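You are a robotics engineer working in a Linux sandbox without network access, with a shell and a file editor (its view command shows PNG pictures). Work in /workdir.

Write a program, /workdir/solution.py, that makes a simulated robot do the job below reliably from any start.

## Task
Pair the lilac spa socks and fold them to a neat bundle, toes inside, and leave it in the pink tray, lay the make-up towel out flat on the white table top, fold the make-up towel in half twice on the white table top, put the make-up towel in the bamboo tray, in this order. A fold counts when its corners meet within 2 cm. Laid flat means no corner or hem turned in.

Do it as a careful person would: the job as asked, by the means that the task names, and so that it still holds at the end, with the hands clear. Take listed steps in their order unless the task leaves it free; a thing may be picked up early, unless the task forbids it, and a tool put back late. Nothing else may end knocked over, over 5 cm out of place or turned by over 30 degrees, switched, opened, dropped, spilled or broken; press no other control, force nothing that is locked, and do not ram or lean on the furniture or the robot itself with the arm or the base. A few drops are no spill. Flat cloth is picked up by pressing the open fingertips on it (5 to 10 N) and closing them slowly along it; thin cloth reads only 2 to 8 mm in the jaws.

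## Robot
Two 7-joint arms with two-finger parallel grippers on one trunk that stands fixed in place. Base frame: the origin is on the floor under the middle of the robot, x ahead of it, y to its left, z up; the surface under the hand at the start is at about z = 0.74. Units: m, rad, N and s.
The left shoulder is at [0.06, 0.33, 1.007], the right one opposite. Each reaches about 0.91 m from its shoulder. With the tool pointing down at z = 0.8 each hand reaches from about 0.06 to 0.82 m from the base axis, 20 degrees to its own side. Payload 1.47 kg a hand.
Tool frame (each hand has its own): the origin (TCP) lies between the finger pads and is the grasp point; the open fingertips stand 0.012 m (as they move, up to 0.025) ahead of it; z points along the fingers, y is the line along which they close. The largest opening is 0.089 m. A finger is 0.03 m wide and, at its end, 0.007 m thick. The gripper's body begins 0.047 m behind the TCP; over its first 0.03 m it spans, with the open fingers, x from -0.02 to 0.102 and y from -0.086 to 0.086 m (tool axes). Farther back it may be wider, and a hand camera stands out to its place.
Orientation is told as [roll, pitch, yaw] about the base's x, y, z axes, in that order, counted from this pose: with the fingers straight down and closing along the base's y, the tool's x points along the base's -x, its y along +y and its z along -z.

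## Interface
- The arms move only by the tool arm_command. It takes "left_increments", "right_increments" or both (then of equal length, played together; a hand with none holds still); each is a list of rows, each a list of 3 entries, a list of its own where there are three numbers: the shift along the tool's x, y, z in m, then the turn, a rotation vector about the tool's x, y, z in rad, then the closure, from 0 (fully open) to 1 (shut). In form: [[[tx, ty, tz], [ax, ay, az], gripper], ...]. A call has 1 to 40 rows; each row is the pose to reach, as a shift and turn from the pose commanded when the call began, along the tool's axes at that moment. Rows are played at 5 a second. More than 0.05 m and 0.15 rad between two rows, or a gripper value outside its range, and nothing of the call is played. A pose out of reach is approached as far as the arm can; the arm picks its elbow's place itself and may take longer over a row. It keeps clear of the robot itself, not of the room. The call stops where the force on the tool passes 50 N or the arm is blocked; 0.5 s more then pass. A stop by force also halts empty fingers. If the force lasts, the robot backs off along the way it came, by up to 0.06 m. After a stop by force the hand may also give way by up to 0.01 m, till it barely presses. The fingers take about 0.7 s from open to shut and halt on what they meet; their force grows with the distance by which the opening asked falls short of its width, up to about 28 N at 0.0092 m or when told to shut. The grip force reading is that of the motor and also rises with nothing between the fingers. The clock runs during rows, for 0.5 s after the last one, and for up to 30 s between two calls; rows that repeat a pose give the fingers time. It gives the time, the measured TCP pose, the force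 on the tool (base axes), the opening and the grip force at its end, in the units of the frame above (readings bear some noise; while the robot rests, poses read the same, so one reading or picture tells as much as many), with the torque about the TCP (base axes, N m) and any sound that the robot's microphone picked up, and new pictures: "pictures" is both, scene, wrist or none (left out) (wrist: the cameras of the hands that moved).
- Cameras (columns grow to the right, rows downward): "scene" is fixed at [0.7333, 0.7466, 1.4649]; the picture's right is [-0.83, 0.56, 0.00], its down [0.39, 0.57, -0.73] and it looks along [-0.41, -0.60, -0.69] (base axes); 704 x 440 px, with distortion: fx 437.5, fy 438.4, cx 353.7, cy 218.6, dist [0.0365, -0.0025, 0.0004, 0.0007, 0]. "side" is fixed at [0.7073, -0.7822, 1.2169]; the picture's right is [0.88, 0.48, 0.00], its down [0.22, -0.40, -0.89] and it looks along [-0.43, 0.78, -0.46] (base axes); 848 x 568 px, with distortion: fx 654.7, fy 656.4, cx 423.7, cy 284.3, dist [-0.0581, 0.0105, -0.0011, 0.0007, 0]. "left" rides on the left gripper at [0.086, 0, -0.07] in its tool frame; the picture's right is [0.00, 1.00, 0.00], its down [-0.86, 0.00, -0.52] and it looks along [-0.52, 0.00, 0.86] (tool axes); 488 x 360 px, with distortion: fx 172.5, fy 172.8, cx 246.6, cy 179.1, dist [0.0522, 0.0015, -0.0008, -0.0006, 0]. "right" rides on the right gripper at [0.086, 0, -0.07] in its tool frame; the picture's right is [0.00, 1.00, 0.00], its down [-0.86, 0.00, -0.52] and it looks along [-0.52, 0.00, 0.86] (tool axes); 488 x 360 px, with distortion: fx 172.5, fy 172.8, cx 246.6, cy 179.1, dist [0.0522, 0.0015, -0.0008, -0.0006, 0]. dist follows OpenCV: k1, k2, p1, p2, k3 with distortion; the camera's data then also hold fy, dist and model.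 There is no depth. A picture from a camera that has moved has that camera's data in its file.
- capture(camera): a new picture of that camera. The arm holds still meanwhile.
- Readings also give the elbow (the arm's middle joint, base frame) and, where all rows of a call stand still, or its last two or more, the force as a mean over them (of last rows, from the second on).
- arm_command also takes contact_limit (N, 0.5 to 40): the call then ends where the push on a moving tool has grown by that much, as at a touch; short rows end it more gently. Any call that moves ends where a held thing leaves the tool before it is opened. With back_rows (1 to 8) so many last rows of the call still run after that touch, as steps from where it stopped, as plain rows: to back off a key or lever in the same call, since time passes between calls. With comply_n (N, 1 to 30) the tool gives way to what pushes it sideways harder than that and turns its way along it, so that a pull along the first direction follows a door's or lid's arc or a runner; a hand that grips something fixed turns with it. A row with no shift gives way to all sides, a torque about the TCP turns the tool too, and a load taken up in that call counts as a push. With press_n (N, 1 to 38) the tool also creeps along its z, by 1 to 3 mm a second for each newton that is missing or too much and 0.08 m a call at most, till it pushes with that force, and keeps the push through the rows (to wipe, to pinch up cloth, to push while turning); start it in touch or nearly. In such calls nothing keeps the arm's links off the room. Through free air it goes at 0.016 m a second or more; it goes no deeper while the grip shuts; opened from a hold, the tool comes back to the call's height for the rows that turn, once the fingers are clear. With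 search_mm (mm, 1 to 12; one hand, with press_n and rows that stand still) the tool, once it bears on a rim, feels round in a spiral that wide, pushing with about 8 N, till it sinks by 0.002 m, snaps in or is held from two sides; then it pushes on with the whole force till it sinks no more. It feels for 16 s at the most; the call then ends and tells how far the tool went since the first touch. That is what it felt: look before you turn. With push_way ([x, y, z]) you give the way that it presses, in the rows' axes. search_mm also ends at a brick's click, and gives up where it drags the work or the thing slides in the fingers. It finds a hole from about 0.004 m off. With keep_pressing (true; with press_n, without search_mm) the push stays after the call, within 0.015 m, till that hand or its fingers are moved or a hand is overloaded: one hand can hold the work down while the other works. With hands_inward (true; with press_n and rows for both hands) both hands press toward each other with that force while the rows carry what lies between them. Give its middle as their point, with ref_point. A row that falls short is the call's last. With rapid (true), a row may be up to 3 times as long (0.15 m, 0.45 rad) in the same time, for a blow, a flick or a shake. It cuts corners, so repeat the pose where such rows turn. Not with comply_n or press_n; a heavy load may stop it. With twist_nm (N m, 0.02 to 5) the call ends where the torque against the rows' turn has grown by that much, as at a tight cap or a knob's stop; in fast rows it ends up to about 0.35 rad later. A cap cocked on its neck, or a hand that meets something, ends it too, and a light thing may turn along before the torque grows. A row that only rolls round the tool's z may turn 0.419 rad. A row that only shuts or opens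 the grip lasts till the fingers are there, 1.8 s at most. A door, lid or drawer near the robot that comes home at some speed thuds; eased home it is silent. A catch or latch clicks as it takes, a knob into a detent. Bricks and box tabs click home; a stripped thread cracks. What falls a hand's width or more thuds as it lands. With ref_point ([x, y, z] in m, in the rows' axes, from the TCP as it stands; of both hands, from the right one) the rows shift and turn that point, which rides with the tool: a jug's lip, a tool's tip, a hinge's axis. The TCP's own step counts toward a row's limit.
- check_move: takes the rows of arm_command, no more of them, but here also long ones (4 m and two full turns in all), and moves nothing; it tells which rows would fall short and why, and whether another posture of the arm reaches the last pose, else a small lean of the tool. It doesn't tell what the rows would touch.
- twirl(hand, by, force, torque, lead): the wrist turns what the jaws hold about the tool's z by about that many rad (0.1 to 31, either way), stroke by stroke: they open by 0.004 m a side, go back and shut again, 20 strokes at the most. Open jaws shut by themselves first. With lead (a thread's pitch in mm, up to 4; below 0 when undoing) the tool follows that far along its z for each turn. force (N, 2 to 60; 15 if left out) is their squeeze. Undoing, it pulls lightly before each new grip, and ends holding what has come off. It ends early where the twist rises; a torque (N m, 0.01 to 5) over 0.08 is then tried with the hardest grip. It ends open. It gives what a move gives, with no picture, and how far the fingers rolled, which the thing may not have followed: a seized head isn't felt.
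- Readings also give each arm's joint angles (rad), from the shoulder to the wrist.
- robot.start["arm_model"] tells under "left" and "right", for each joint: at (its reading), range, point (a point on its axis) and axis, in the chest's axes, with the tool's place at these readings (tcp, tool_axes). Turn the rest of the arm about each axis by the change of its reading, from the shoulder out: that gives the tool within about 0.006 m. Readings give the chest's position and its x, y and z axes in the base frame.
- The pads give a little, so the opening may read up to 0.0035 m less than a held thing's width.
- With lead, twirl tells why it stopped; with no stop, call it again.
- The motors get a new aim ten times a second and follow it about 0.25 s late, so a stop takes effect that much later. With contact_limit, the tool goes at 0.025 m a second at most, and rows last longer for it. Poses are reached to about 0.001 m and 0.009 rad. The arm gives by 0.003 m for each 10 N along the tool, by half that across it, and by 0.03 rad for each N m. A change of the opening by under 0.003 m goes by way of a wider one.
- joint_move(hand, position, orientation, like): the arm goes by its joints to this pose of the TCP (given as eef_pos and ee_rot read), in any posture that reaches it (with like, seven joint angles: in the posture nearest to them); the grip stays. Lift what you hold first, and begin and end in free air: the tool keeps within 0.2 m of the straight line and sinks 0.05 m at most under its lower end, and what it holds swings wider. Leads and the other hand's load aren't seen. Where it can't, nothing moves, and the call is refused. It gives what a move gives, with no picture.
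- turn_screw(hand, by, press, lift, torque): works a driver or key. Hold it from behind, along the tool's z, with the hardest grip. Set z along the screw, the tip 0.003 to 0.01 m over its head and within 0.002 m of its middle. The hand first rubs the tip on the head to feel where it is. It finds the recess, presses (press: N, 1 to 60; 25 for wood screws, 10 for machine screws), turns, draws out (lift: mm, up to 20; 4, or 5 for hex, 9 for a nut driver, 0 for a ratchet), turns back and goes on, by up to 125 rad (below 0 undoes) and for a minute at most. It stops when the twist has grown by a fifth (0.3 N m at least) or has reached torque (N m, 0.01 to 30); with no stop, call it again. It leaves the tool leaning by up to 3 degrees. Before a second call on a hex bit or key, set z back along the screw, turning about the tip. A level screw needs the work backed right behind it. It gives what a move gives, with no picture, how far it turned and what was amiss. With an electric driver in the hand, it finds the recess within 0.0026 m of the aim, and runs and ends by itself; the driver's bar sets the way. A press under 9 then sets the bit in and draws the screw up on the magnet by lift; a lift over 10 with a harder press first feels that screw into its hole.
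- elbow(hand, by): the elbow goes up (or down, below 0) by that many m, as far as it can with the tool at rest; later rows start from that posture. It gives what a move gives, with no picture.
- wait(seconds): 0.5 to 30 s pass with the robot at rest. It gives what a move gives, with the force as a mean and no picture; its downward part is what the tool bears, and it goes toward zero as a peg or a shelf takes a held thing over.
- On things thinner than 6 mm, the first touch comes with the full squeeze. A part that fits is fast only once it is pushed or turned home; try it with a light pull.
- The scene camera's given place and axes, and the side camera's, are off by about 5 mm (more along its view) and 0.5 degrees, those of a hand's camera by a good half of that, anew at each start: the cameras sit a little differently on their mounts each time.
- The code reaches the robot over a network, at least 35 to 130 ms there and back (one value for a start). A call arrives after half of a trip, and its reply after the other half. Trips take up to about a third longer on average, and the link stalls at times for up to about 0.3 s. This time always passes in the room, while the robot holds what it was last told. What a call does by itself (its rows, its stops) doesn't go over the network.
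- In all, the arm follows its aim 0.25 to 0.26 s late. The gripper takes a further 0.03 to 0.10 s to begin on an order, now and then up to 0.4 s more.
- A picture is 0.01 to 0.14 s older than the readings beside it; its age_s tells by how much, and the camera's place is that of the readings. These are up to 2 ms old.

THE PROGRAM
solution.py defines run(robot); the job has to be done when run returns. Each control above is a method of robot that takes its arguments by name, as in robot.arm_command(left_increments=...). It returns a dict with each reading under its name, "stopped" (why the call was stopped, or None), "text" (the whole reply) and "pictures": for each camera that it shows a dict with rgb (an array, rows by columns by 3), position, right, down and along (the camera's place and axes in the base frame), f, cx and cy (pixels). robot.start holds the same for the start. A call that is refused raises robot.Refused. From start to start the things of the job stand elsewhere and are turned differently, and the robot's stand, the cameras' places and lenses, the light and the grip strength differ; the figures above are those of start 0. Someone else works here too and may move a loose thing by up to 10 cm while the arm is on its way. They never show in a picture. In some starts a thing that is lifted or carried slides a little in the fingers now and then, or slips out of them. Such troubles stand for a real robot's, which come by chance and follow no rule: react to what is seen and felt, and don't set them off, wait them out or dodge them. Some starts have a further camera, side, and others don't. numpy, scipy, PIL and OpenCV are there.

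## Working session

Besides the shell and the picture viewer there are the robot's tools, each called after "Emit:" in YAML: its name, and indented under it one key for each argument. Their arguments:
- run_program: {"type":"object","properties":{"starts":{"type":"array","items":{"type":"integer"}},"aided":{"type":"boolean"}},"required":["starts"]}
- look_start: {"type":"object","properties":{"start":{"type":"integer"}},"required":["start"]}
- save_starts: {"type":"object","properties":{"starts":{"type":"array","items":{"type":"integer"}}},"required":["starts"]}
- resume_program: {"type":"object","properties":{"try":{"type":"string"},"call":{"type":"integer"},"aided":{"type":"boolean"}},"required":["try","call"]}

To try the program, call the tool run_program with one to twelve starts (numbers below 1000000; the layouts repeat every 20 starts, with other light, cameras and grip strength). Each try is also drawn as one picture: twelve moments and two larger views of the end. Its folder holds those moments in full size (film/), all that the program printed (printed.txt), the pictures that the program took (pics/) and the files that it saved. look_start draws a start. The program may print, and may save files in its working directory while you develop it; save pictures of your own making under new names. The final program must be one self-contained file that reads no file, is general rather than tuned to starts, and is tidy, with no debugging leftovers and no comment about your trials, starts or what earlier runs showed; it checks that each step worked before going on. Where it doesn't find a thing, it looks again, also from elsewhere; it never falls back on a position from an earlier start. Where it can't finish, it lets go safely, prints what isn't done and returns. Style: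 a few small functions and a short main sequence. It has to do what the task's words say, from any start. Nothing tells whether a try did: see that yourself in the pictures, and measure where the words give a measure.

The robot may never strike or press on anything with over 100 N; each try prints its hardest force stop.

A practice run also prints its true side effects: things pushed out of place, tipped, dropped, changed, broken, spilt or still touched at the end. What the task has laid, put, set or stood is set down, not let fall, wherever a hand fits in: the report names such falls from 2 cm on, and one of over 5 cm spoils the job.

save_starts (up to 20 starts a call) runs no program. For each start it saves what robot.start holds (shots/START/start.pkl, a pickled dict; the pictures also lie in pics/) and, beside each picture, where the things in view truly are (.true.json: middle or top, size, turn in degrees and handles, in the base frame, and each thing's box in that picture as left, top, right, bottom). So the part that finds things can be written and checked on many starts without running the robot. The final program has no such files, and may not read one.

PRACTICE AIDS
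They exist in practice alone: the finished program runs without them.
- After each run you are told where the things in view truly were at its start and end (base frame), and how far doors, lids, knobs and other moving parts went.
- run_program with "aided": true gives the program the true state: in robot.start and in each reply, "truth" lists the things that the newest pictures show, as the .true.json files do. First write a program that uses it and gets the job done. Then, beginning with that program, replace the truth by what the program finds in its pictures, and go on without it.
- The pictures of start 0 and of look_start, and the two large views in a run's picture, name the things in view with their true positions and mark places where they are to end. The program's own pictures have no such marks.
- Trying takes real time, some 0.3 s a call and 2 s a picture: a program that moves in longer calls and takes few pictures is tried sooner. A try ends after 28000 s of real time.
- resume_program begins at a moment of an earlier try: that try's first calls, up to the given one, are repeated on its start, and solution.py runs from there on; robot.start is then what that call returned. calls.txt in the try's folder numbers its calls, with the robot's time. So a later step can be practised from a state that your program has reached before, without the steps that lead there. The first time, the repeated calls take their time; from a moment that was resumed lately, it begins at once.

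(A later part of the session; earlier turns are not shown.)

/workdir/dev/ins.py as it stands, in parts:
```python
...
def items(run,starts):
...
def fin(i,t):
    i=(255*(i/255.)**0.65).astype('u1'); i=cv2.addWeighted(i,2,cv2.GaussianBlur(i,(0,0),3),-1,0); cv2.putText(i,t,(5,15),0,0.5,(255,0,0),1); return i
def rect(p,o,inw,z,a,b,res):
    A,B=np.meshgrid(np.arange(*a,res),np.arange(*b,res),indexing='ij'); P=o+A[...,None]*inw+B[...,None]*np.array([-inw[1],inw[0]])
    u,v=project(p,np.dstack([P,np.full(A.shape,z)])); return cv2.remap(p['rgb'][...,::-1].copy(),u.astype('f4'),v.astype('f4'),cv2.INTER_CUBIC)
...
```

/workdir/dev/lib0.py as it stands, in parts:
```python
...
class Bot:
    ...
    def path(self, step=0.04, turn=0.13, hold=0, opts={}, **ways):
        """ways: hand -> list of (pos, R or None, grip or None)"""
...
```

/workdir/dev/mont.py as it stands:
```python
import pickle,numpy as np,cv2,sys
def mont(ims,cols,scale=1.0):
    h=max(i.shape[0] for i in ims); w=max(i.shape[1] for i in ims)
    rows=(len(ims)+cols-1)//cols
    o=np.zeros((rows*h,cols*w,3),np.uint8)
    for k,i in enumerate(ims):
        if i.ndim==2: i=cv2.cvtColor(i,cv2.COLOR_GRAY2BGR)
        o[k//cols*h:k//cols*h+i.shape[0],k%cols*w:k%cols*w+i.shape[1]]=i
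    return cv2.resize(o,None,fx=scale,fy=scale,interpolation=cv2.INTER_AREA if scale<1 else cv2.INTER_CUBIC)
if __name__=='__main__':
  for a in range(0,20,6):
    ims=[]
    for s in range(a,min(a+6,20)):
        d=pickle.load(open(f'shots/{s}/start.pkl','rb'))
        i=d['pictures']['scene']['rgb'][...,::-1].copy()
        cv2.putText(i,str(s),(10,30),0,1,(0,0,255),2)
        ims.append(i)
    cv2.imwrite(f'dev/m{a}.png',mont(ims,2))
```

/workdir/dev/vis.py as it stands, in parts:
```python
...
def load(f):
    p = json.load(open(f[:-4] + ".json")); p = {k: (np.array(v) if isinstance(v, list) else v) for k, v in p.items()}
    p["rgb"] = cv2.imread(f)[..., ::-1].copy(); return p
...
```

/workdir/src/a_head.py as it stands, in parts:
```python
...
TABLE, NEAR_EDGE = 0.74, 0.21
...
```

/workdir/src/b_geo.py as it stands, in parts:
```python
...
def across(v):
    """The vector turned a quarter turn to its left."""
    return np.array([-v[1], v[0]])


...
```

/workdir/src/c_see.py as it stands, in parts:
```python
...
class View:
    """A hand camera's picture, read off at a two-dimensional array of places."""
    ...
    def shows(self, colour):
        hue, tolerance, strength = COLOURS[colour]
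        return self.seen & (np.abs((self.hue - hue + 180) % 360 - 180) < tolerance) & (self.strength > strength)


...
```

```bash
cd /workdir && cat src/g_socks.py src/d_sock_see.py; cat dev/ins.py dev/z1.py dev/lib.py dev/t_mock.py dev/sum.sh; ls
```

```text
# ---------------------------------------------------------------- the socks

SOCK_AREA = 0.034
SOCK_PLACE = np.array([0.5, 0.0])
SOCK_DROP = 0.127
FLAP = 0.135


def ends_for_hands(sock, target):
    """Which hand takes which end of a sock to bring it to the target."""
    return zip(HANDS, ("cuff", "toe") if (sock.chord + target.chord)[1] > 0 else ("toe", "cuff"))


def draw_out(arms, hand, taken, onward):
    """Lays a sock that hangs by one end along the table in a roomy place, with that end pointing onward."""
    room = free_spot(taken, box(0.2, 0.47), SOCK_PLACE)[1]
    yaw = math.pi * round((arms.state(hand)[3] + middle_yaw(hand, room)) / math.tau)
    arms.move({hand: [Pose(at(arms.place(hand), 0.41), None, (0, 0)), Pose(at(room, 0.42), yaw)]})
    drape(arms, {hand: room + 0.155 * onward}, -onward, 0.32)
    let_go(arms, {hand: 0.025 * onward})


def pull_out(arms, mask, taken, tip, outward, onward):
    """Peels a sock up by one end and lays it out elsewhere."""
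    hand = "left" if tip[1] + 0.1 * onward[1] > 0 else "right"
    nip = Nip(hand, tip, -outward, 0.034, 0.005)
    take(arms, [nip], "sock", mask)
    arms.move({hand: [Pose(at(tip - 0.1 * outward, 0.14)), Pose(at(tip - 0.17 * outward, 0.3))]})
    draw_out(arms, hand, taken, onward)


def side_of(sock, name):
    """The way along the table in which that end of the sock points."""
    return Y * np.sign(sock.end(name)[1][1])


def grip_place(mask, clear, sock, name):
    """How far from one end the hollow side can be pinched, and its edge there."""
    def worth(inset):
        edge = sock.hollow_edge(name, inset)
        cloth = sample(mask, edge - np.outer(np.arange(0.006, 0.06, 0.004), sock.hollow)).mean()
        return min(sample(clear, edge + 0.015 * sock.hollow)[0], 0.025) + 0.05 * min(cloth, 0.6)

    inset = max((0.015, 0.03, 0.045, 0.06), key=worth)
    own = mask & (clearance(paint(sock.shape)) < 0.008)
    return inset, edge_of(own, sock.hollow_edge(name, inset), sock.hollow, 0.006)


def carry_sock(arms, mask, taken, sock, target, other):
    """Lifts a sock by both ends of its hollow side and lays it, turned over if need be, in the target's place. If
    one end slips, the other hand lays the sock out."""
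    taken, turn = taken | paint(other.shape), wrap(heading(target.chord) - heading(sock.chord))
    names, nips, ends = dict(ends_for_hands(sock, target)), [], {}
    for hand, name in names.items():
        inset, edge = grip_place(mask, clearance(taken), sock, name)
        ends[hand] = target.hollow_edge(name, inset) - 0.027 * target.hollow
        nips.append(Nip(hand, edge, -sock.hollow, 0.03, 0.004, turn, ends[hand]))
    take(arms, nips, "sock", mask)
    try:
        arms.move({nip.hand: [Pose(at(nip.point + 0.005 * nip.inward, 0.035)),
                              Pose(at(nip.point + 0.06 * nip.inward, 0.185)),
                              Pose(at(ends[nip.hand] - 0.1 * target.hollow, 0.19), nip.yaw + turn, (0, 0))]
                   for nip in nips}, 0.15)
        drape(arms, ends, -target.hollow, SOCK_DROP, 0.003 * (target is other))
    except Mishap:
        empty, hand = sorted(HANDS, key=arms.holds)
        if arms.holds(empty) or not arms.holds(hand) or arms.place(hand)[2] < TABLE + 0.04:
            raise
        arms.move({empty: [Pose(arms.place(empty) + [0, 0, 0.1], opening=OPEN), parked(empty)]})
        return draw_out(arms, hand, taken, side_of(other, names[hand]))
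    return let_go(arms, {hand: 0.025 * target.hollow for hand in HANDS})


def same_way(sock, other):
    """Whether the hands can take one sock onto the other without crossing."""
    side = np.sign((sock.chord + other.chord)[1])
    return min(side * sock.chord[1], side * other.chord[1]) > -0.25


def set_out(arms, mask, taken, socks):
    """Lays one of the socks in a roomy place; one that points the wrong way is turned halfway round."""
    options = []
    for sock, other in (socks, socks[::-1]):
        chords = [Y * np.sign((sock.chord + other.chord)[1])] if same_way(sock, other) else [X, -X]
        for chord, side in itertools.product(chords, (1, -1)):
            shape = sock_at(np.zeros(2), chord, side).shape
            cost, spot = free_spot(taken | paint(other.shape), shape + 0.12 * np.outer(shape @ chord, chord), SOCK_PLACE)
            target = sock_at(spot, chord, side)
            cost += sum(overreach(hand, target.hollow_edge(name, 0.015)) for hand, name in ends_for_hands(target, other))
            options.append((cost + max(0.88 - sock.flatness(mask), 0), sock, target, other))
    cost, sock, target, other = min(options, key=lambda option: option[0])
    dbg("SETOUT", round(float(cost), 3), sock.centre.round(3), target.centre.round(3), target.chord.round(1), target.side)
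    carry_sock(arms, mask, taken, sock, target, other)


def part_socks(arms, table, mask, socks):
    """Takes the upper of two socks off the lower by its freer end and lays it out the same way; gives the lower."""
    upper = upper_sock(table, socks)
    lower = socks[socks[0] is upper]
    off_lower = clearance(paint(lower.shape))
    name = max(("cuff", "toe"), key=lambda name: min(sample(off_lower, upper.end(name)[0])[0], 0.05))
    pull_out(arms, mask, table.taken(but=mask) | paint(lower.shape), *upper.end(name), side_of(lower, name))
    return lower


def bring_together(arms, table, mask, socks, fussy):
    """One step towards socks that lie on each other in a place with room to fold them. Gives a sock whose way
    both now share, if they do."""
    taken = table.taken(but=mask)

    def cramp(sock):
        room = sample(clearance(taken), [sock.cuff, sock.toe]).min()
        dbg("BASE?", sock.centre.round(3), round(float(room), 3), round(sock.flatness(mask), 2))
        return (max(0.06 - room, 0) / 0.03 + (abs(sock.centre[0] - SOCK_PLACE[0]) / 0.19) ** 3 + abs(sock.chord[0]) ** 4
                + max(0.88 - sock.flatness(mask), 0) / 0.05)

    base, sock = sorted(socks, key=cramp)
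    if area(paint(base.shape) & paint(sock.shape)) > 0.004:
        return part_socks(arms, table, mask, socks)
    if same_way(sock, base) and (cramp(base) < 1 or not fussy):
        carry_sock(arms, mask, taken, sock, base, base)
        return base
    set_out(arms, mask, taken, socks)
    return base if sock.chord @ base.chord > 0.3 else None


def untangle(arms, table, mask, onward):
    """Draws the more crumpled sock out by one tip. What trails is a true end, to be taken the next time."""
    part = min(blobs(mask, 0.002), key=lambda part: fit_socks(part, table.seen, 1)[1])
    heap = Patch(part, onward)
    tip = heap.farthest(heap.axis)
    outward = unit(tip - GRID[part & (np.linalg.norm(GRID - tip, axis=2) < 0.06)].mean(0))
    pull_out(arms, mask, table.taken(but=part), tip, outward, onward)


def fold_end(arms, mask, outward, turn, under):
    """Folds the end of the paired socks that points that way onto their middle."""
    edge, outward = limb_end(mask, outward)
    crease = edge - FLAP * outward
    goal = crease + (FLAP - 0.008) * turned(-outward, turn)
    hand = "left" if 2 * edge[1] + goal[1] > 0 else "right"
    fold(arms, [Nip(hand, edge, -outward, 0.034, 0.009, turn, goal)], [crease], [goal], "sock", mask, under)
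    let_go(arms, {hand: 0.039 * unit(goal - crease)})


def sock_job(arms):
    """Pairs, folds and stows the socks; each round does the step that their present shape calls for."""
    pair, folds = None, 0
    for tries in range(ROUNDS):
        try:
            table, mask = find_cloth(arms, "sock")
            patch, (one, one_fit) = Patch(mask), fit_socks(mask, table.seen, 1, pair)
            dbg("LOOK", arms.robot.n, folds, round(area(mask), 4), round(patch.length, 3), round(patch.width, 3), round(one_fit, 3), [(s.ankle.round(3).tolist(), s.side, round(math.degrees(heading(s.chord)))) for s in one])
            if one_fit > 0.8:
                pair, folds = one[0], 1
                fold_end(arms, mask, pair.foot, 0.44 * pair.side, under=0.01)
            elif folds >= 1 and area(mask) < 0.95 * SOCK_AREA and 0.2 < patch.length < 0.33:
                folds = 2
                fold_end(arms, mask, pair.leg, -0.54 * pair.side, under=0.02)
            elif folds == 2 and area(mask) < 0.7 * SOCK_AREA and patch.length <= 0.2:
                inward = across(patch.axis) * -np.sign(across(patch.axis) @ pair.hollow)
                if stow(arms, "sock", "pink", mask, (inward, 0.022, 0.068), lambda bundle: bundle.length < 0.22):
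                    return True
            else:
                folds = 0
                two, two_fit = fit_socks(mask, table.seen, 2, pair)
                dbg("TWO", round(two_fit, 3), [(s.ankle.round(3).tolist(), s.side, round(math.degrees(heading(s.chord))), round(s.flatness(mask), 2)) for s in two])
                if two_fit > 0.7 and min(sock.flatness(mask) for sock in two) > 0.65:
                    pair = bring_together(arms, table, mask, two, fussy=tries < 4)
                else:
                    pair = untangle(arms, table, mask, Y * (-1) ** tries)
        except Mishap as mishap:
            dbg("MISHAP", mishap)
            put_down(arms)
    return False




# A sock lying flat: the origin is at the ankle, the leg runs along x and the foot bends towards +y.
SOCK = np.array([(202, -38), (150, -41), (75, -43), (10, -40), (-10, -35), (-24, -28), (-42, -11), (-62, 14),
                 (-132, 123), (-124, 172), (-107, 183), (-61, 169), (4, 72), (18, 59), (52, 45), (140, 43),
                 (203, 38)]) / 1000
LEG, FOOT, KNEE = 0.203, 0.212, math.radians(123.6)


class Sock:
    """A flat sock: its ankle, the headings of its leg and foot, and the side to which the foot bends."""

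    def __init__(self, pose, side):
        self.pose, self.side = np.array(pose, float), side
        self.ankle, self.leg, self.foot = self.pose[:2], way(pose[2]), way(pose[3])
        self.cuff, self.toe = self.ankle + LEG * self.leg, self.ankle + FOOT * self.foot
        shape = SOCK * [1, side]
        in_foot = np.clip(0.5 + SOCK @ unit(way(KNEE) - way(0)) / 0.08, 0, 1)[:, None]
        self.shape = (self.ankle + (1 - in_foot) * turned(shape, pose[2])
                      + in_foot * turned(shape, pose[3] - side * KNEE))
        self.chord = unit(self.cuff - self.toe)
        self.hollow = side * across(self.chord)
        self.centre = self.ankle + 0.045 * self.hollow

    def flatness(self, mask):
        """The share of its shape that the cloth covers."""
        return mask[paint(self.shape)].mean()

    def end_for_end(self):
        """The sock in the same place with its cuff and toe exchanged."""
        return Sock(self.pose[[0, 1, 3, 2]], -self.side)

    def end(self, name):
        """The tip of the "cuff" or the "toe" and the way in which it points."""
        return (self.cuff, self.leg) if name == "cuff" else (self.toe, self.foot)

    def hollow_edge(self, name, inset):
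        """The point of the hollow side that lies so far from an end."""
        tip, outward = self.end(name)
        sideways = across(outward) * np.sign(across(outward) @ self.hollow)
        return tip - (inset + 0.02 * (name == "toe")) * outward + 0.04 * sideways


def sock_at(centre, chord, side):
    """The sock with that middle and that way from its toe to its cuff."""
    leg = heading(chord) + side * 0.504
    return Sock([*centre - 0.045 * side * across(chord), leg, leg + side * KNEE], side)


def sock_guesses(mask):
    """Poses in which most of a sock's shape lies within the mask."""
    low = np.array([rows.min(), columns.min()])
    coarse = cv2.resize(mask[low[0]:rows.max() + 3, low[1]:columns.max() + 3].astype("f4"), None, fx=1 / 3, fy=1 / 3,
                        interpolation=cv2.INTER_AREA)
    coarse = np.pad(coarse, 4)
    guesses = []
    for side, angle in itertools.product((1, -1), np.radians(np.arange(0, 360, 4))):
        stamp = np.zeros((81, 81), "f4")
        corners = turned(SOCK * [1, side], angle)[:, ::-1] / (3 * CELL) + 40
        cv2.fillPoly(stamp, [np.round(corners * 16).astype(np.int32)], 1, shift=4)
        score = cv2.filter2D(coarse, -1, stamp / stamp.sum(), borderType=cv2.BORDER_CONSTANT)
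        for peak in np.argwhere((score == ndimage.maximum_filter(score, 7)) & (score > 0.4)):
            ankle = ORIGIN + CELL * (low + 3 * (peak - 4) + 1)
            guesses.append((score[tuple(peak)], Sock([*ankle, angle, angle + side * KNEE], side)))
    return [sock for _, sock in sorted(guesses, key=lambda guess: -guess[0])[:200]]


def refined(socks, edge):
    """The socks shifted and bent to follow the points of an outline, and what is left of the misfit."""
    first, scale = np.concatenate([sock.pose for sock in socks]), np.tile([0.01, 0.01, 0.07, 0.07], len(socks))

    def socks_at(step):
        return [Sock(pose, sock.side) for pose, sock in zip((first + scale * (step - 10)).reshape(-1, 4), socks)]

    def misfit(step):
        rims = np.vstack([rim_points(sock.shape, 0.001) for sock in socks_at(step)])
        return spatial.cKDTree(rims).query(edge)[0]

    fit = optimize.least_squares(misfit, np.full(len(first), 10.0), bounds=(4, 16), loss="cauchy", f_scale=0.003,
                                 diff_step=0.01, max_nfev=25)
    return fit.cost, socks_at(fit.x)


def fit_socks(mask, seen, count, like=None):
    """The one or two socks that best explain the mask, and how well they do (0 to 1). If a sock is given, they are
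    known to point its way."""
    guesses = sock_guesses(mask)
    if len(guesses) < count:
        return [], 0.0
    thin = np.s_[::3, ::3]
    shapes = [np.packbits((paint(sock.shape) & seen)[thin]) for sock in guesses]
    target = np.packbits(mask[thin])
    best = min(itertools.combinations(range(len(guesses)), count),
               key=lambda pick: np.bitwise_count((shapes[pick[0]] | shapes[pick[-1]]) ^ target).sum())
    edge = GRID[mask & ~ndimage.binary_erosion(mask | ~seen)]
    readings = itertools.product(*[(guesses[i], guesses[i].end_for_end()) for i in best])
    fits = [refined(socks, edge) for socks in readings]
    dbg("COSTS", [round(1000 * float(fit[0]), 2) for fit in fits])
    socks = min(fits, key=lambda fit: fit[0] + sum(sock.chord @ like.chord < 0 for sock in fit[1] if like))[1]
    union = paint(*(sock.shape for sock in socks)) & seen
    return socks, (union & mask).sum() / (union | mask).sum()


def upper_sock(table, socks):
    """Of two socks that overlap, the one whose edge shows on the other."""
    def edge_contrast(sock, other):
        rim = rim_points(sock.shape)
        normals = np.array([across(unit(step)) for step in np.roll(rim, -2, 0) - np.roll(rim, 2, 0)])
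        on_other = sample(clearance(~paint(other.shape)), rim) > 0.008
        shades = [np.log(sample(view.light, (rim + offset * normals)[on_other]) + 1).reshape(-1)
                  for view in table.views for offset in np.arange(-0.008, 0.009, 0.002)]
        return np.ptp(np.mean(np.reshape(shades, (len(table.views), 9, -1)), 2), axis=1).sum() if on_other.any() else 0

    return max((socks, socks[::-1]), key=lambda order: edge_contrast(*order))[0]


# ins.py run cols which(fresh|stow|all) view(0 top,1 diag,2 low) starts...
import sys; sys.path.insert(0,'/workdir/dev')
from vis import *; from mont import mont; from runpics import *
def items(run,starts):
    for s in starts:
        L=[]; prev='fresh'; fold=''
        for n,c,l in events(run,s):
            if c=='left': L.append(l)
            elif c: side=l
            elif l.startswith('FOLD'): prev='fresh'; fold=l[5:].strip().replace('0.0','').replace(' ','')
            elif l.startswith('SIDE'): prev=l.split()[1]
            elif l.startswith('INSPECT'):
                centre,pt,inw,low=eval(l[8:]); yield dict(s=s,n=n,prev=prev,fold=fold,centre=np.array(centre),pt=np.array(pt),inw=np.array(inw),low=low,pics=L[-3:] if low else L[-2:],side=side)
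def fin(i,t):
    i=(255*(i/255.)**0.65).astype('u1'); i=cv2.addWeighted(i,2,cv2.GaussianBlur(i,(0,0),3),-1,0); cv2.putText(i,t,(5,15),0,0.5,(255,0,0),1); return i
def rect(p,o,inw,z,a,b,res):
    A,B=np.meshgrid(np.arange(*a,res),np.arange(*b,res),indexing='ij'); P=o+A[...,None]*inw+B[...,None]*np.array([-inw[1],inw[0]])
    u,v=project(p,np.dstack([P,np.full(A.shape,z)])); return cv2.remap(p['rgb'][...,::-1].copy(),u.astype('f4'),v.astype('f4'),cv2.INTER_CUBIC)
if __name__=='__main__':
    ims=[]; view=int(sys.argv[4])
    for d in items(sys.argv[1],sys.argv[5:]):
        if sys.argv[3]!='all' and (d['prev']=='fresh')!=(sys.argv[3]=='fresh') or view>=len(d['pics']): continue
        p=load(d['pics'][view]); t=f"{d['s']} #{d['n']} {d['fold'] if d['prev']=='fresh' else d['prev']}{'' if d['low'] else ' T'}"
        if view==0:
            i=rect(p,d['pt'],d['inw'],0.75+0.006*(not d['low']),(-0.04,0.19),(-0.035,0.265),0.001)[:230,:300]; cv2.line(i,(10,22),(30,22),(0,0,255),2)
        else:
            u,v=project(p,np.array([*(d['pt']+0.02*d['inw']),0.75])); i=cv2.resize(cv2.getRectSubPix(np.ascontiguousarray(p['rgb'][...,::-1]),(150,105),(float(u),float(v)-15)),None,fx=2,fy=2,interpolation=cv2.INTER_CUBIC)
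        ims.append(fin(i,t))
    print(len(ims)); cv2.imwrite('/workdir/dev/a.png',mont(ims,int(sys.argv[2])))
# z1.py run start:n ... : zoomed top (rectified), diag and low views
import sys; sys.path.insert(0,'/workdir/dev')
from ins import *
run=sys.argv[1]; ims=[]
for a in sys.argv[2:]:
    s,n=a.split(':')
    for d in items(run,[s]):
        if d['n']!=int(n): continue
        for k,f in enumerate(d['pics']):
            p=load(f)
            if k==0:
                i=rect(p,d['pt'],d['inw'],0.752,(-0.02,0.05),(-0.02,0.06),0.00025)[:280,:320]
                for t in range(0,320,40): cv2.line(i,(t,272),(t,280),(0,0,255),1); cv2.line(i,(0,t),(8,t),(0,0,255),1)
            else:
                u,v=project(p,np.array([*(d['pt']+0.012*d['inw']),0.75])); i=cv2.resize(cv2.getRectSubPix(np.ascontiguousarray(p['rgb'][...,::-1]),(80,70),(float(u),float(v))),None,fx=4,fy=4,interpolation=cv2.INTER_CUBIC)
            ims.append(fin(i,f"{s} #{n} {d['fold']}"))
cv2.imwrite('/workdir/dev/a.png',mont(ims,6))
import sys,pickle,json,time,glob,os; sys.path.insert(0,'/workdir/dev')
from mont import mont
from vis import load, top
exec(''.join(open(f).read() for f in sorted(glob.glob('/workdir/src/*.py'))))
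START=0
def dbg(*a): pass
def shots(*a): pass
def warp(pic,h=0.004):
    return cv2.remap(pic['rgb'][...,::-1].copy(), *project(pic, np.dstack([GRID, np.full(GRID.shape[:2], TABLE + h)])), cv2.INTER_CUBIC)
def draw(i,poly,c=(0,255,0)):
    cv2.polylines(i,[np.round(cells(poly)[:,::-1]*16).astype('i4')],True,c,1,cv2.LINE_AA,4)
exec(open('/workdir/dev/mock.py').read())
CAP=4000
class SystemExit_(Exception): pass
exec(open('/workdir/dev/var.py').read())
def setup(polys,k=0):
    m=Mock(k,len(sys.argv)>1); m.polys=trays(k)+polys; A=Arms(m); A.k=A.j=0; return (m,A)+find_cloth(A,polys[0][0])
tw=np.array([0.5,-0.14])+turned(box(0.45,0.29),1.5)
m,A,T,mask=setup([('towel',tw)]); p=Patch(mask)
print(lies_flat(mask))
fold_hanging(A,mask,T.taken(but=mask),sight(A,p)); print(m.t, A.place('left'), A.place('right'))
for c,a in (((0.495,-0.03),1.5),((0.52,-0.06),1.65),((0.47,0.0),1.6)):
    print('--',c)
    m,A,T,mask=setup([('towel',np.array(c)+turned(box(0.228,0.295),a))]); next_variant(A)
    fold_over(A,mask,sight(A,Patch(mask,X))); print(m.t, A.place('left'), A.place('right'), A.yaw, m.q)
for k in (0,3):
    print('--',k)
    m,A,T,mask=setup([('towel',np.array([0.42,-0.03])+turned(box(0.225,0.15),1.55))],k); A.j=k
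    if k:
        m.t0=0; real=lay_in_tray
        def lay_in_tray(arms,tray,*a,real=real):
            r=real(arms,tray,*a); m.polys=trays(k)+[('towel',tray.centre+turned(box(0.225,0.15),heading(tray.axis)))]; return r
    try_stows(A,mask)
    if k: lay_in_tray=real
    print(m.t)
r=$1; shift
for s in "$@"; do echo -n "== $s "; grep -v '^  #' runs/${r}_start$s/log.txt | awk '/VARIANT/{f=1} f' | grep -v 'THICK\|UNMOVED\|ROOM\|TIP\|PAIR\|SPAN\|HEMS\|FLAT\|SIGHT\|INSPECT\|OBLIQUE\|BARE\|TRAY bamboo [01]' | sed 's/np.float64//g; s/ \[(.*//; s/; the commanded.*//' | cut -c1-90 | tr '\n' '|' | sed 's/LOOK //g'; echo; done
__pycache__
dev
old
pics
runs
shots
solution.py
src
start0
```

```bash
cd /workdir && cat > dev/v1.py <<'E'
import sys; sys.path.insert(0,'/workdir/dev')
from ins import items, rect, fin
exec(open('/workdir/dev/lib.py').read())
def stagger(pic, corner, ways, height, out=None):
    steps = np.arange(-0.02, 0.07, 0.001)
    found=[]
    for into, along in (ways, ways[::-1]):
        best=[]
        for slant in np.arange(-0.24,0.25,0.04):
            places = corner + (steps[:, None, None] + slant*(steps[40:75][None,:,None]-0.01)) * into + steps[40:75][None, :, None] * along
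            view = View(pic, np.dstack([places, np.full(places.shape[:2], TABLE + height)]))
            share = view.shows("towel").mean(1)
            rim = np.argmax(share > 0.5)
            rise = ndimage.gaussian_filter1d(np.median(np.log(view.light+1),1), 1.0, order=1)
            sharp = np.diff(ndimage.gaussian_filter1d(share,1.0)).max()
            top = rim + np.argmax(rise[rim:rim+38])
            best.append((sharp, rim, rise[top], top, slant))
        rim = max(best)[1]; t=max(best,key=lambda b:b[2])
        found.append((steps[rim], steps[t[3]], t[2]))
    return found
if __name__=='__main__':
  ims=[]
  for d in items(sys.argv[1],sys.argv[3:]):
    p=load(d['pics'][0]); z=0.015+0.006*(not d['low'])
    f=stagger(p,d['pt'],np.array([d['inw'],across(d['inw'])]),z)
    r=0.0004
    i=fin(rect(p,d['pt'],d['inw'],TABLE+z,(-0.02,0.06),(-0.02,0.07),r)[:200,:225],f"{d['s']}#{d['n']} {1000*(f[0][1]-f[0][0]):.0f},{1000*(f[1][1]-f[1][0]):.0f}{'' if d['low'] else ' T'}")
    for k,c in ((0,(0,0,255)),(1,(255,0,0))):
        cv2.drawMarker(i,(int((f[1][k]+0.02)/r),int((f[0][k]+0.02)/r)),c,cv2.MARKER_CROSS,9)
    print(d['s'],d['n'],np.round(f,3).tolist())
    ims.append(i)
  cv2.imwrite('/workdir/dev/a.png',mont(ims,int(sys.argv[2])))
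E
time python dev/v1.py 019 7 161 168 170 171 173 175 176 178 164 165 167 179
```

```text
168 207 [[0.006, 0.027, 0.112], [-0.005, 0.004, 0.107]]
168 363 [[0.006, 0.028, 0.105], [-0.003, 0.003, 0.111]]
168 529 [[0.005, 0.022, 0.083], [-0.002, 0.002, 0.11]]
168 557 [[0.001, 0.014, 0.058], [-0.006, 0.001, 0.155]]
170 148 [[0.0, 0.019, 0.1], [-0.008, 0.002, 0.178]]
170 440 [[-0.017, 0.011, 0.093], [-0.006, -0.001, 0.175]]
170 468 [[-0.001, -0.005, 0.088], [-0.014, -0.001, 0.126]]
171 146 [[-0.006, 0.018, 0.098], [-0.014, -0.009, 0.143]]
171 357 [[-0.002, 0.017, 0.088], [-0.016, -0.006, 0.156]]
173 424 [[-0.001, 0.019, 0.11], [-0.01, 0.003, 0.127]]
173 452 [[-0.005, 0.017, 0.086], [-0.006, 0.0, 0.123]]
175 370 [[-0.008, 0.015, 0.09], [-0.006, -0.004, 0.149]]
176 180 [[-0.006, 0.013, 0.091], [-0.009, -0.004, 0.107]]
176 325 [[-0.006, 0.017, 0.09], [-0.012, -0.005, 0.125]]
178 166 [[-0.004, 0.008, 0.071], [-0.011, 0.003, 0.116]]
178 344 [[0.001, 0.025, 0.083], [-0.009, -0.004, 0.115]]
164 187 [[-0.011, -0.002, 0.088], [-0.006, 0.011, 0.152]]
164 523 [[-0.012, 0.006, 0.075], [-0.001, 0.001, 0.206]]
164 550 [[-0.018, -0.014, 0.104], [-0.003, 0.0, 0.184]]
165 191 [[-0.008, 0.008, 0.03], [-0.009, 0.009, 0.133]]
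165 493 [[-0.006, 0.015, 0.05], [-0.003, 0.003, 0.158]]
165 521 [[-0.009, 0.015, 0.063], [-0.005, -0.003, 0.134]]
167 166 [[-0.02, -0.011, 0.113], [-0.006, 0.019, 0.283]]
167 411 [[-0.006, 0.009, 0.046], [-0.008, 0.002, 0.222]]
167 438 [[-0.008, 0.011, 0.106], [0.003, 0.01, 0.174]]
179 189 [[-0.02, -0.012, 0.081], [-0.011, 0.003, 0.12]]
real	1m23.364s
user	1m19.001s
sys	0m1.010s
```

View /workdir/dev/a.png

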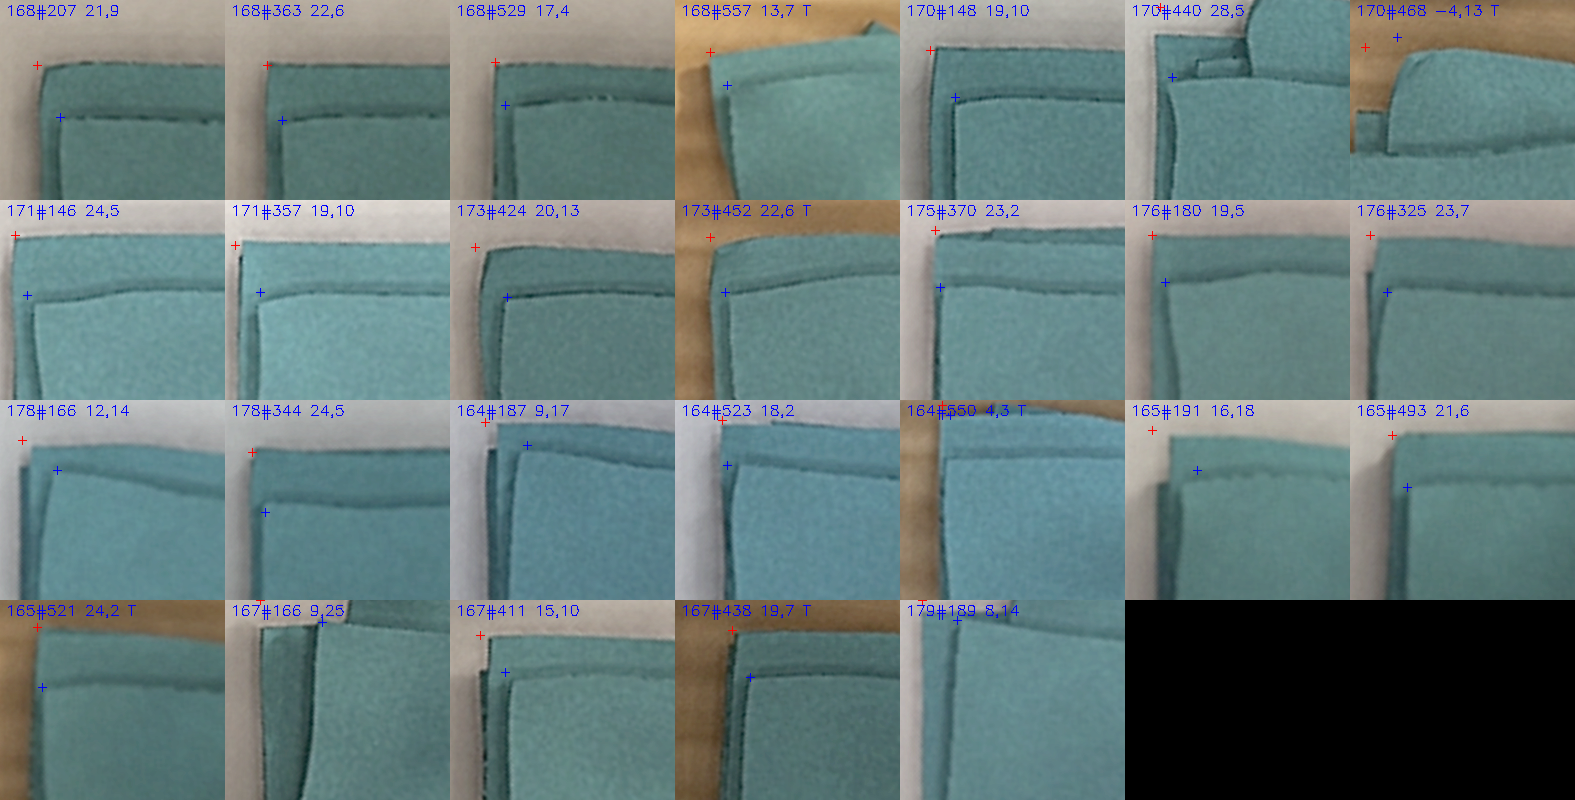

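```bash
cd /workdir && cat > dev/v1.py <<'E'
import sys; sys.path.insert(0,'/workdir/dev')
from ins import items, rect, fin
exec(open('/workdir/dev/lib.py').read())
def stagger(pic, corner, ways, height):
    places = corner + np.moveaxis(np.mgrid[-0.04:0.07:0.001, -0.04:0.07:0.001], 0, -1) @ ways
    view = View(pic, np.dstack([places, np.full(places.shape[:2], TABLE + height)]))
    cloth, shade = ndimage.binary_opening(view.shows("towel"), iterations=2), np.log(view.light + 1)
    steps = []
    for inside, light, first in ((cloth, shade, 12), (cloth.T, shade.T, 26)):
        rise = ndimage.gaussian_filter(light, (1, 3), order=(1, 0))
        start = inside.any(0).argmax() + first
        rims = inside.argmax(0)
        steps.append(np.median([rise[rims[line]:rims[line] + 40, line].argmax() for line in range(start, start + 15)]) / 1000)
    return steps
if __name__=='__main__':
  ims=[]
  for d in items(sys.argv[1],sys.argv[3:]):
    p=load(d['pics'][0]); z=0.015+0.006*(not d['low'])
    f=stagger(p,d['pt'],np.array([d['inw'],across(d['inw'])]),z)
    r=0.0004
    i=fin(rect(p,d['pt'],d['inw'],TABLE+z,(-0.025,0.055),(-0.02,0.07),r)[:200,:225],f"{d['s']}#{d['n']} {1000*f[0]:.0f},{1000*f[1]:.0f}{'' if d['low'] else ' T'}")
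    for t in range(0,200,25): cv2.line(i,(0,t),(5,t),(0,0,255),1)
    ims.append(i)
  cv2.imwrite('/workdir/dev/a.png',mont(ims,int(sys.argv[2])))
E
time python dev/v1.py 019 7 161 168 170 171 173 175 176 178 164 165 167 179; cp dev/a.png dev/b.png;  python dev/v1.py 018 7 161 168 170 171 173 175 176 178 164 165 167 179
```

```text
real	0m4.932s
user	0m4.953s
sys	0m0.212s
```

View /workdir/dev/b.png

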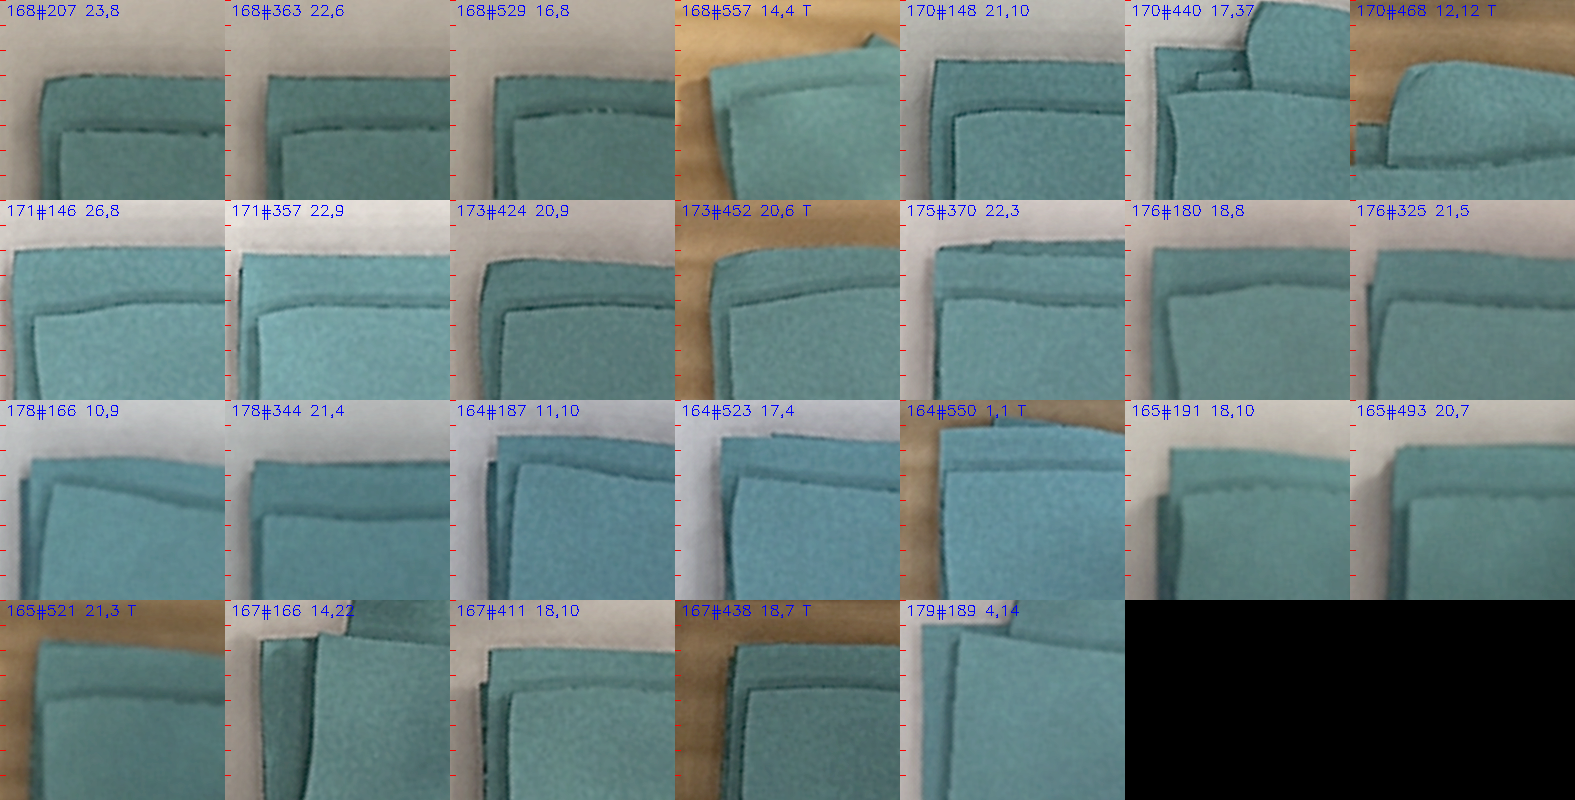

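View /workdir/dev/a.png

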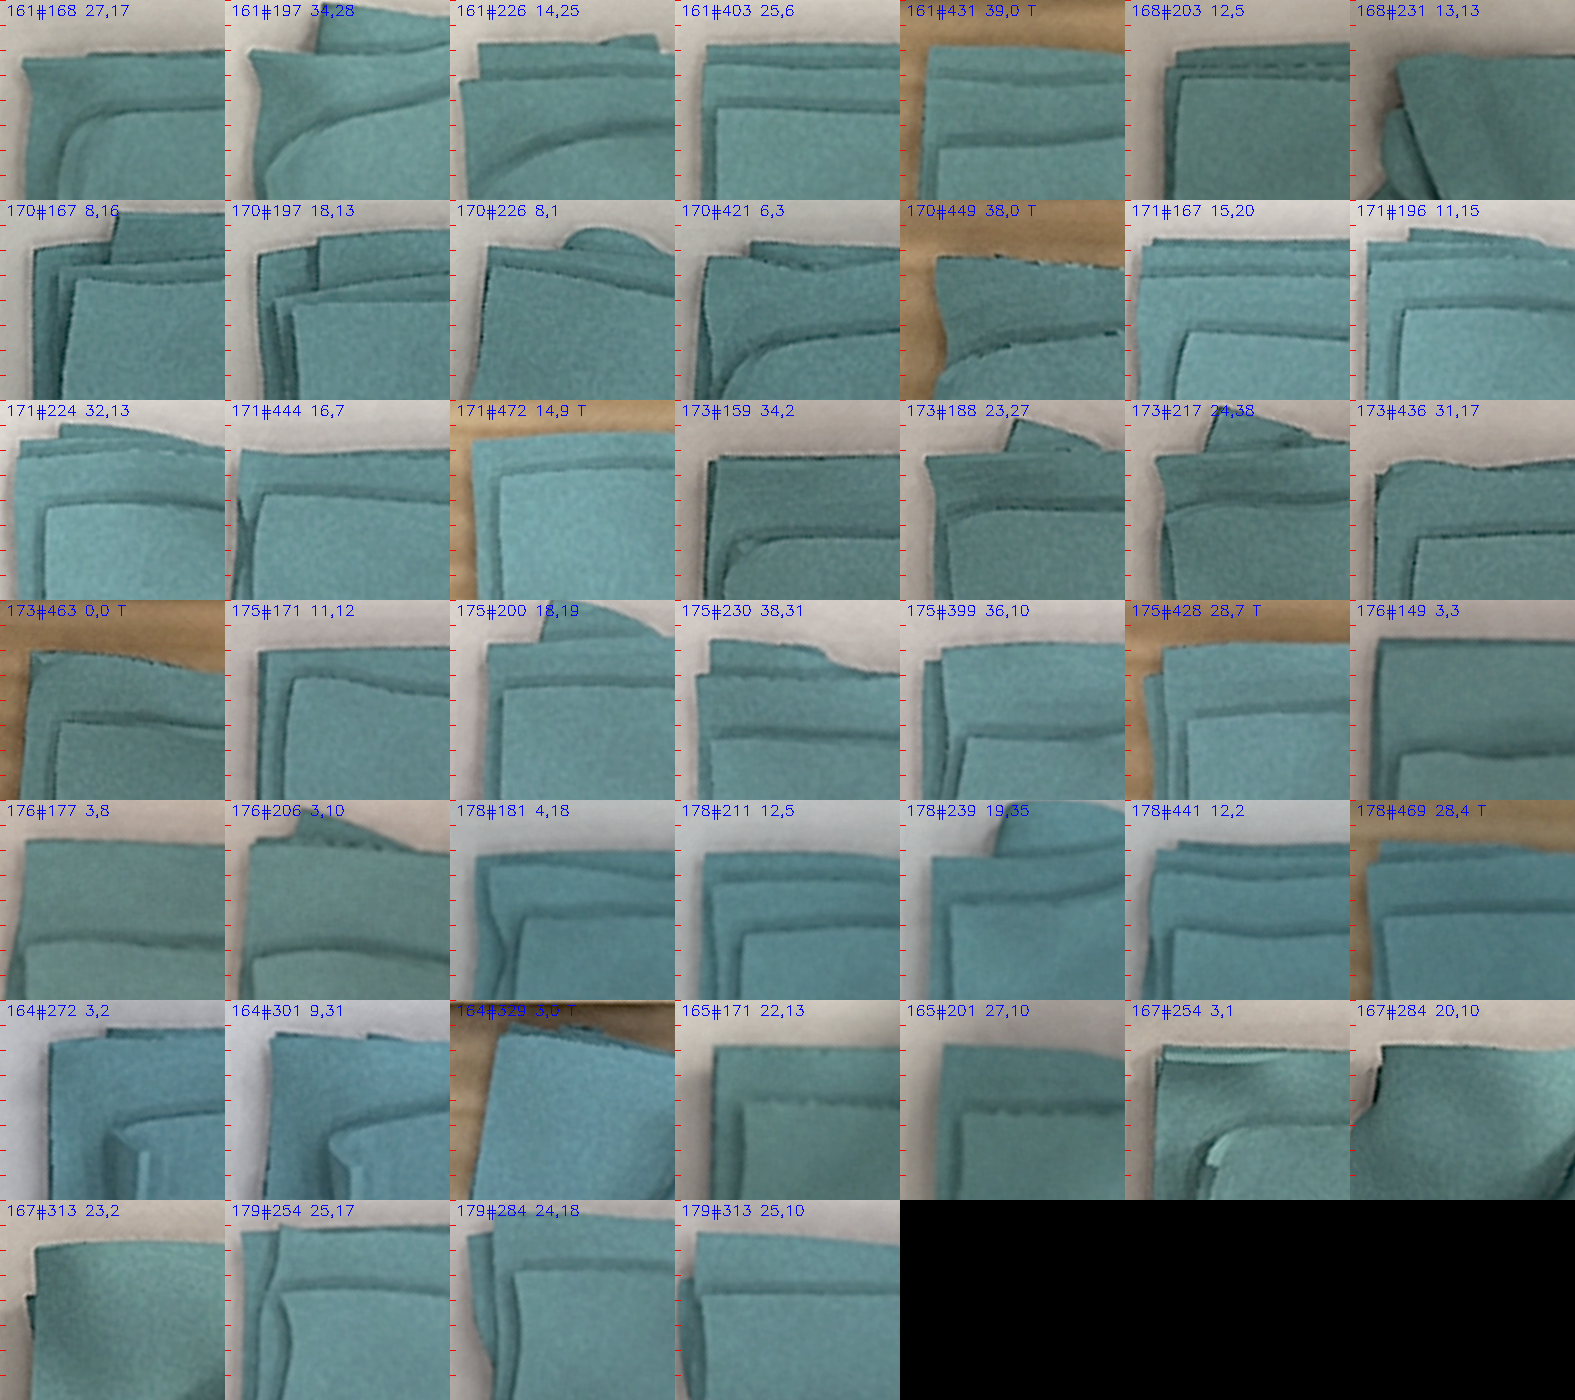

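```bash
cd /workdir && cat > dev/v1.py <<'E'
import sys; sys.path.insert(0,'/workdir/dev')
from ins import items, rect, fin
exec(open('/workdir/dev/lib.py').read())
def stagger(pic, corner, ways, height):
    places = corner + np.moveaxis(np.mgrid[-0.04:0.09:0.001, -0.04:0.09:0.001], 0, -1) @ ways
    view = View(pic, np.dstack([places, np.full(places.shape[:2], TABLE + height)]))
    cloth, shade = ndimage.binary_opening(view.shows("towel"), iterations=2), np.log(view.light + 1)
    steps = []
    for inside, light in ((cloth, shade), (cloth.T, shade.T)):
        rise = ndimage.gaussian_filter(light, (1.3, 3), order=(1, 0))
        edges = (rise > TH) & (rise == ndimage.maximum_filter1d(rise, 5, 0))
        start = inside.any(0).argmax() + (max(steps[0], 15) + 8 if steps else 18)
        lines = [np.flatnonzero(edges[inside[:, line].argmax():, line][:55]) for line in range(start, start + 15)]
        steps.append(int(np.median([line.max(initial=0) for line in lines])))
    return np.array(steps)/1000
TH=float(os.environ.get('TH',0.02))
if __name__=='__main__':
  ims=[]
  for d in items(sys.argv[1],sys.argv[3:]):
    p=load(d['pics'][0]); z=0.015+0.006*(not d['low'])
    t=''
    for TH in (0.012,0.018,0.026):
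        f=stagger(p,d['pt'],np.array([d['inw'],across(d['inw'])]),z); t+=f"{1000*f[0]:.0f},{1000*f[1]:.0f} "
    r=0.0004
    i=fin(rect(p,d['pt'],d['inw'],TABLE+z,(-0.025,0.055),(-0.02,0.07),r)[:200,:225],f"{d['s']}#{d['n']}{'' if d['low'] else ' T'}")
    cv2.putText(i,t,(10,190),0,0.55,(255,255,255),1)
    for t in range(0,200,25): cv2.line(i,(0,t),(5,t),(0,0,255),1)
    ims.append(i)
  cv2.imwrite('/workdir/dev/a.png',mont(ims,int(sys.argv[2])))
E
time python dev/v1.py 019 7 161 168 170 171 173 175 176 178 164 165 167 179; cp dev/a.png dev/b.png;  python dev/v1.py 018 7 161 168 170 171 173 175 176 178 164 165 167 179
```

```text
real	0m10.617s
user	0m10.452s
sys	0m0.279s
```

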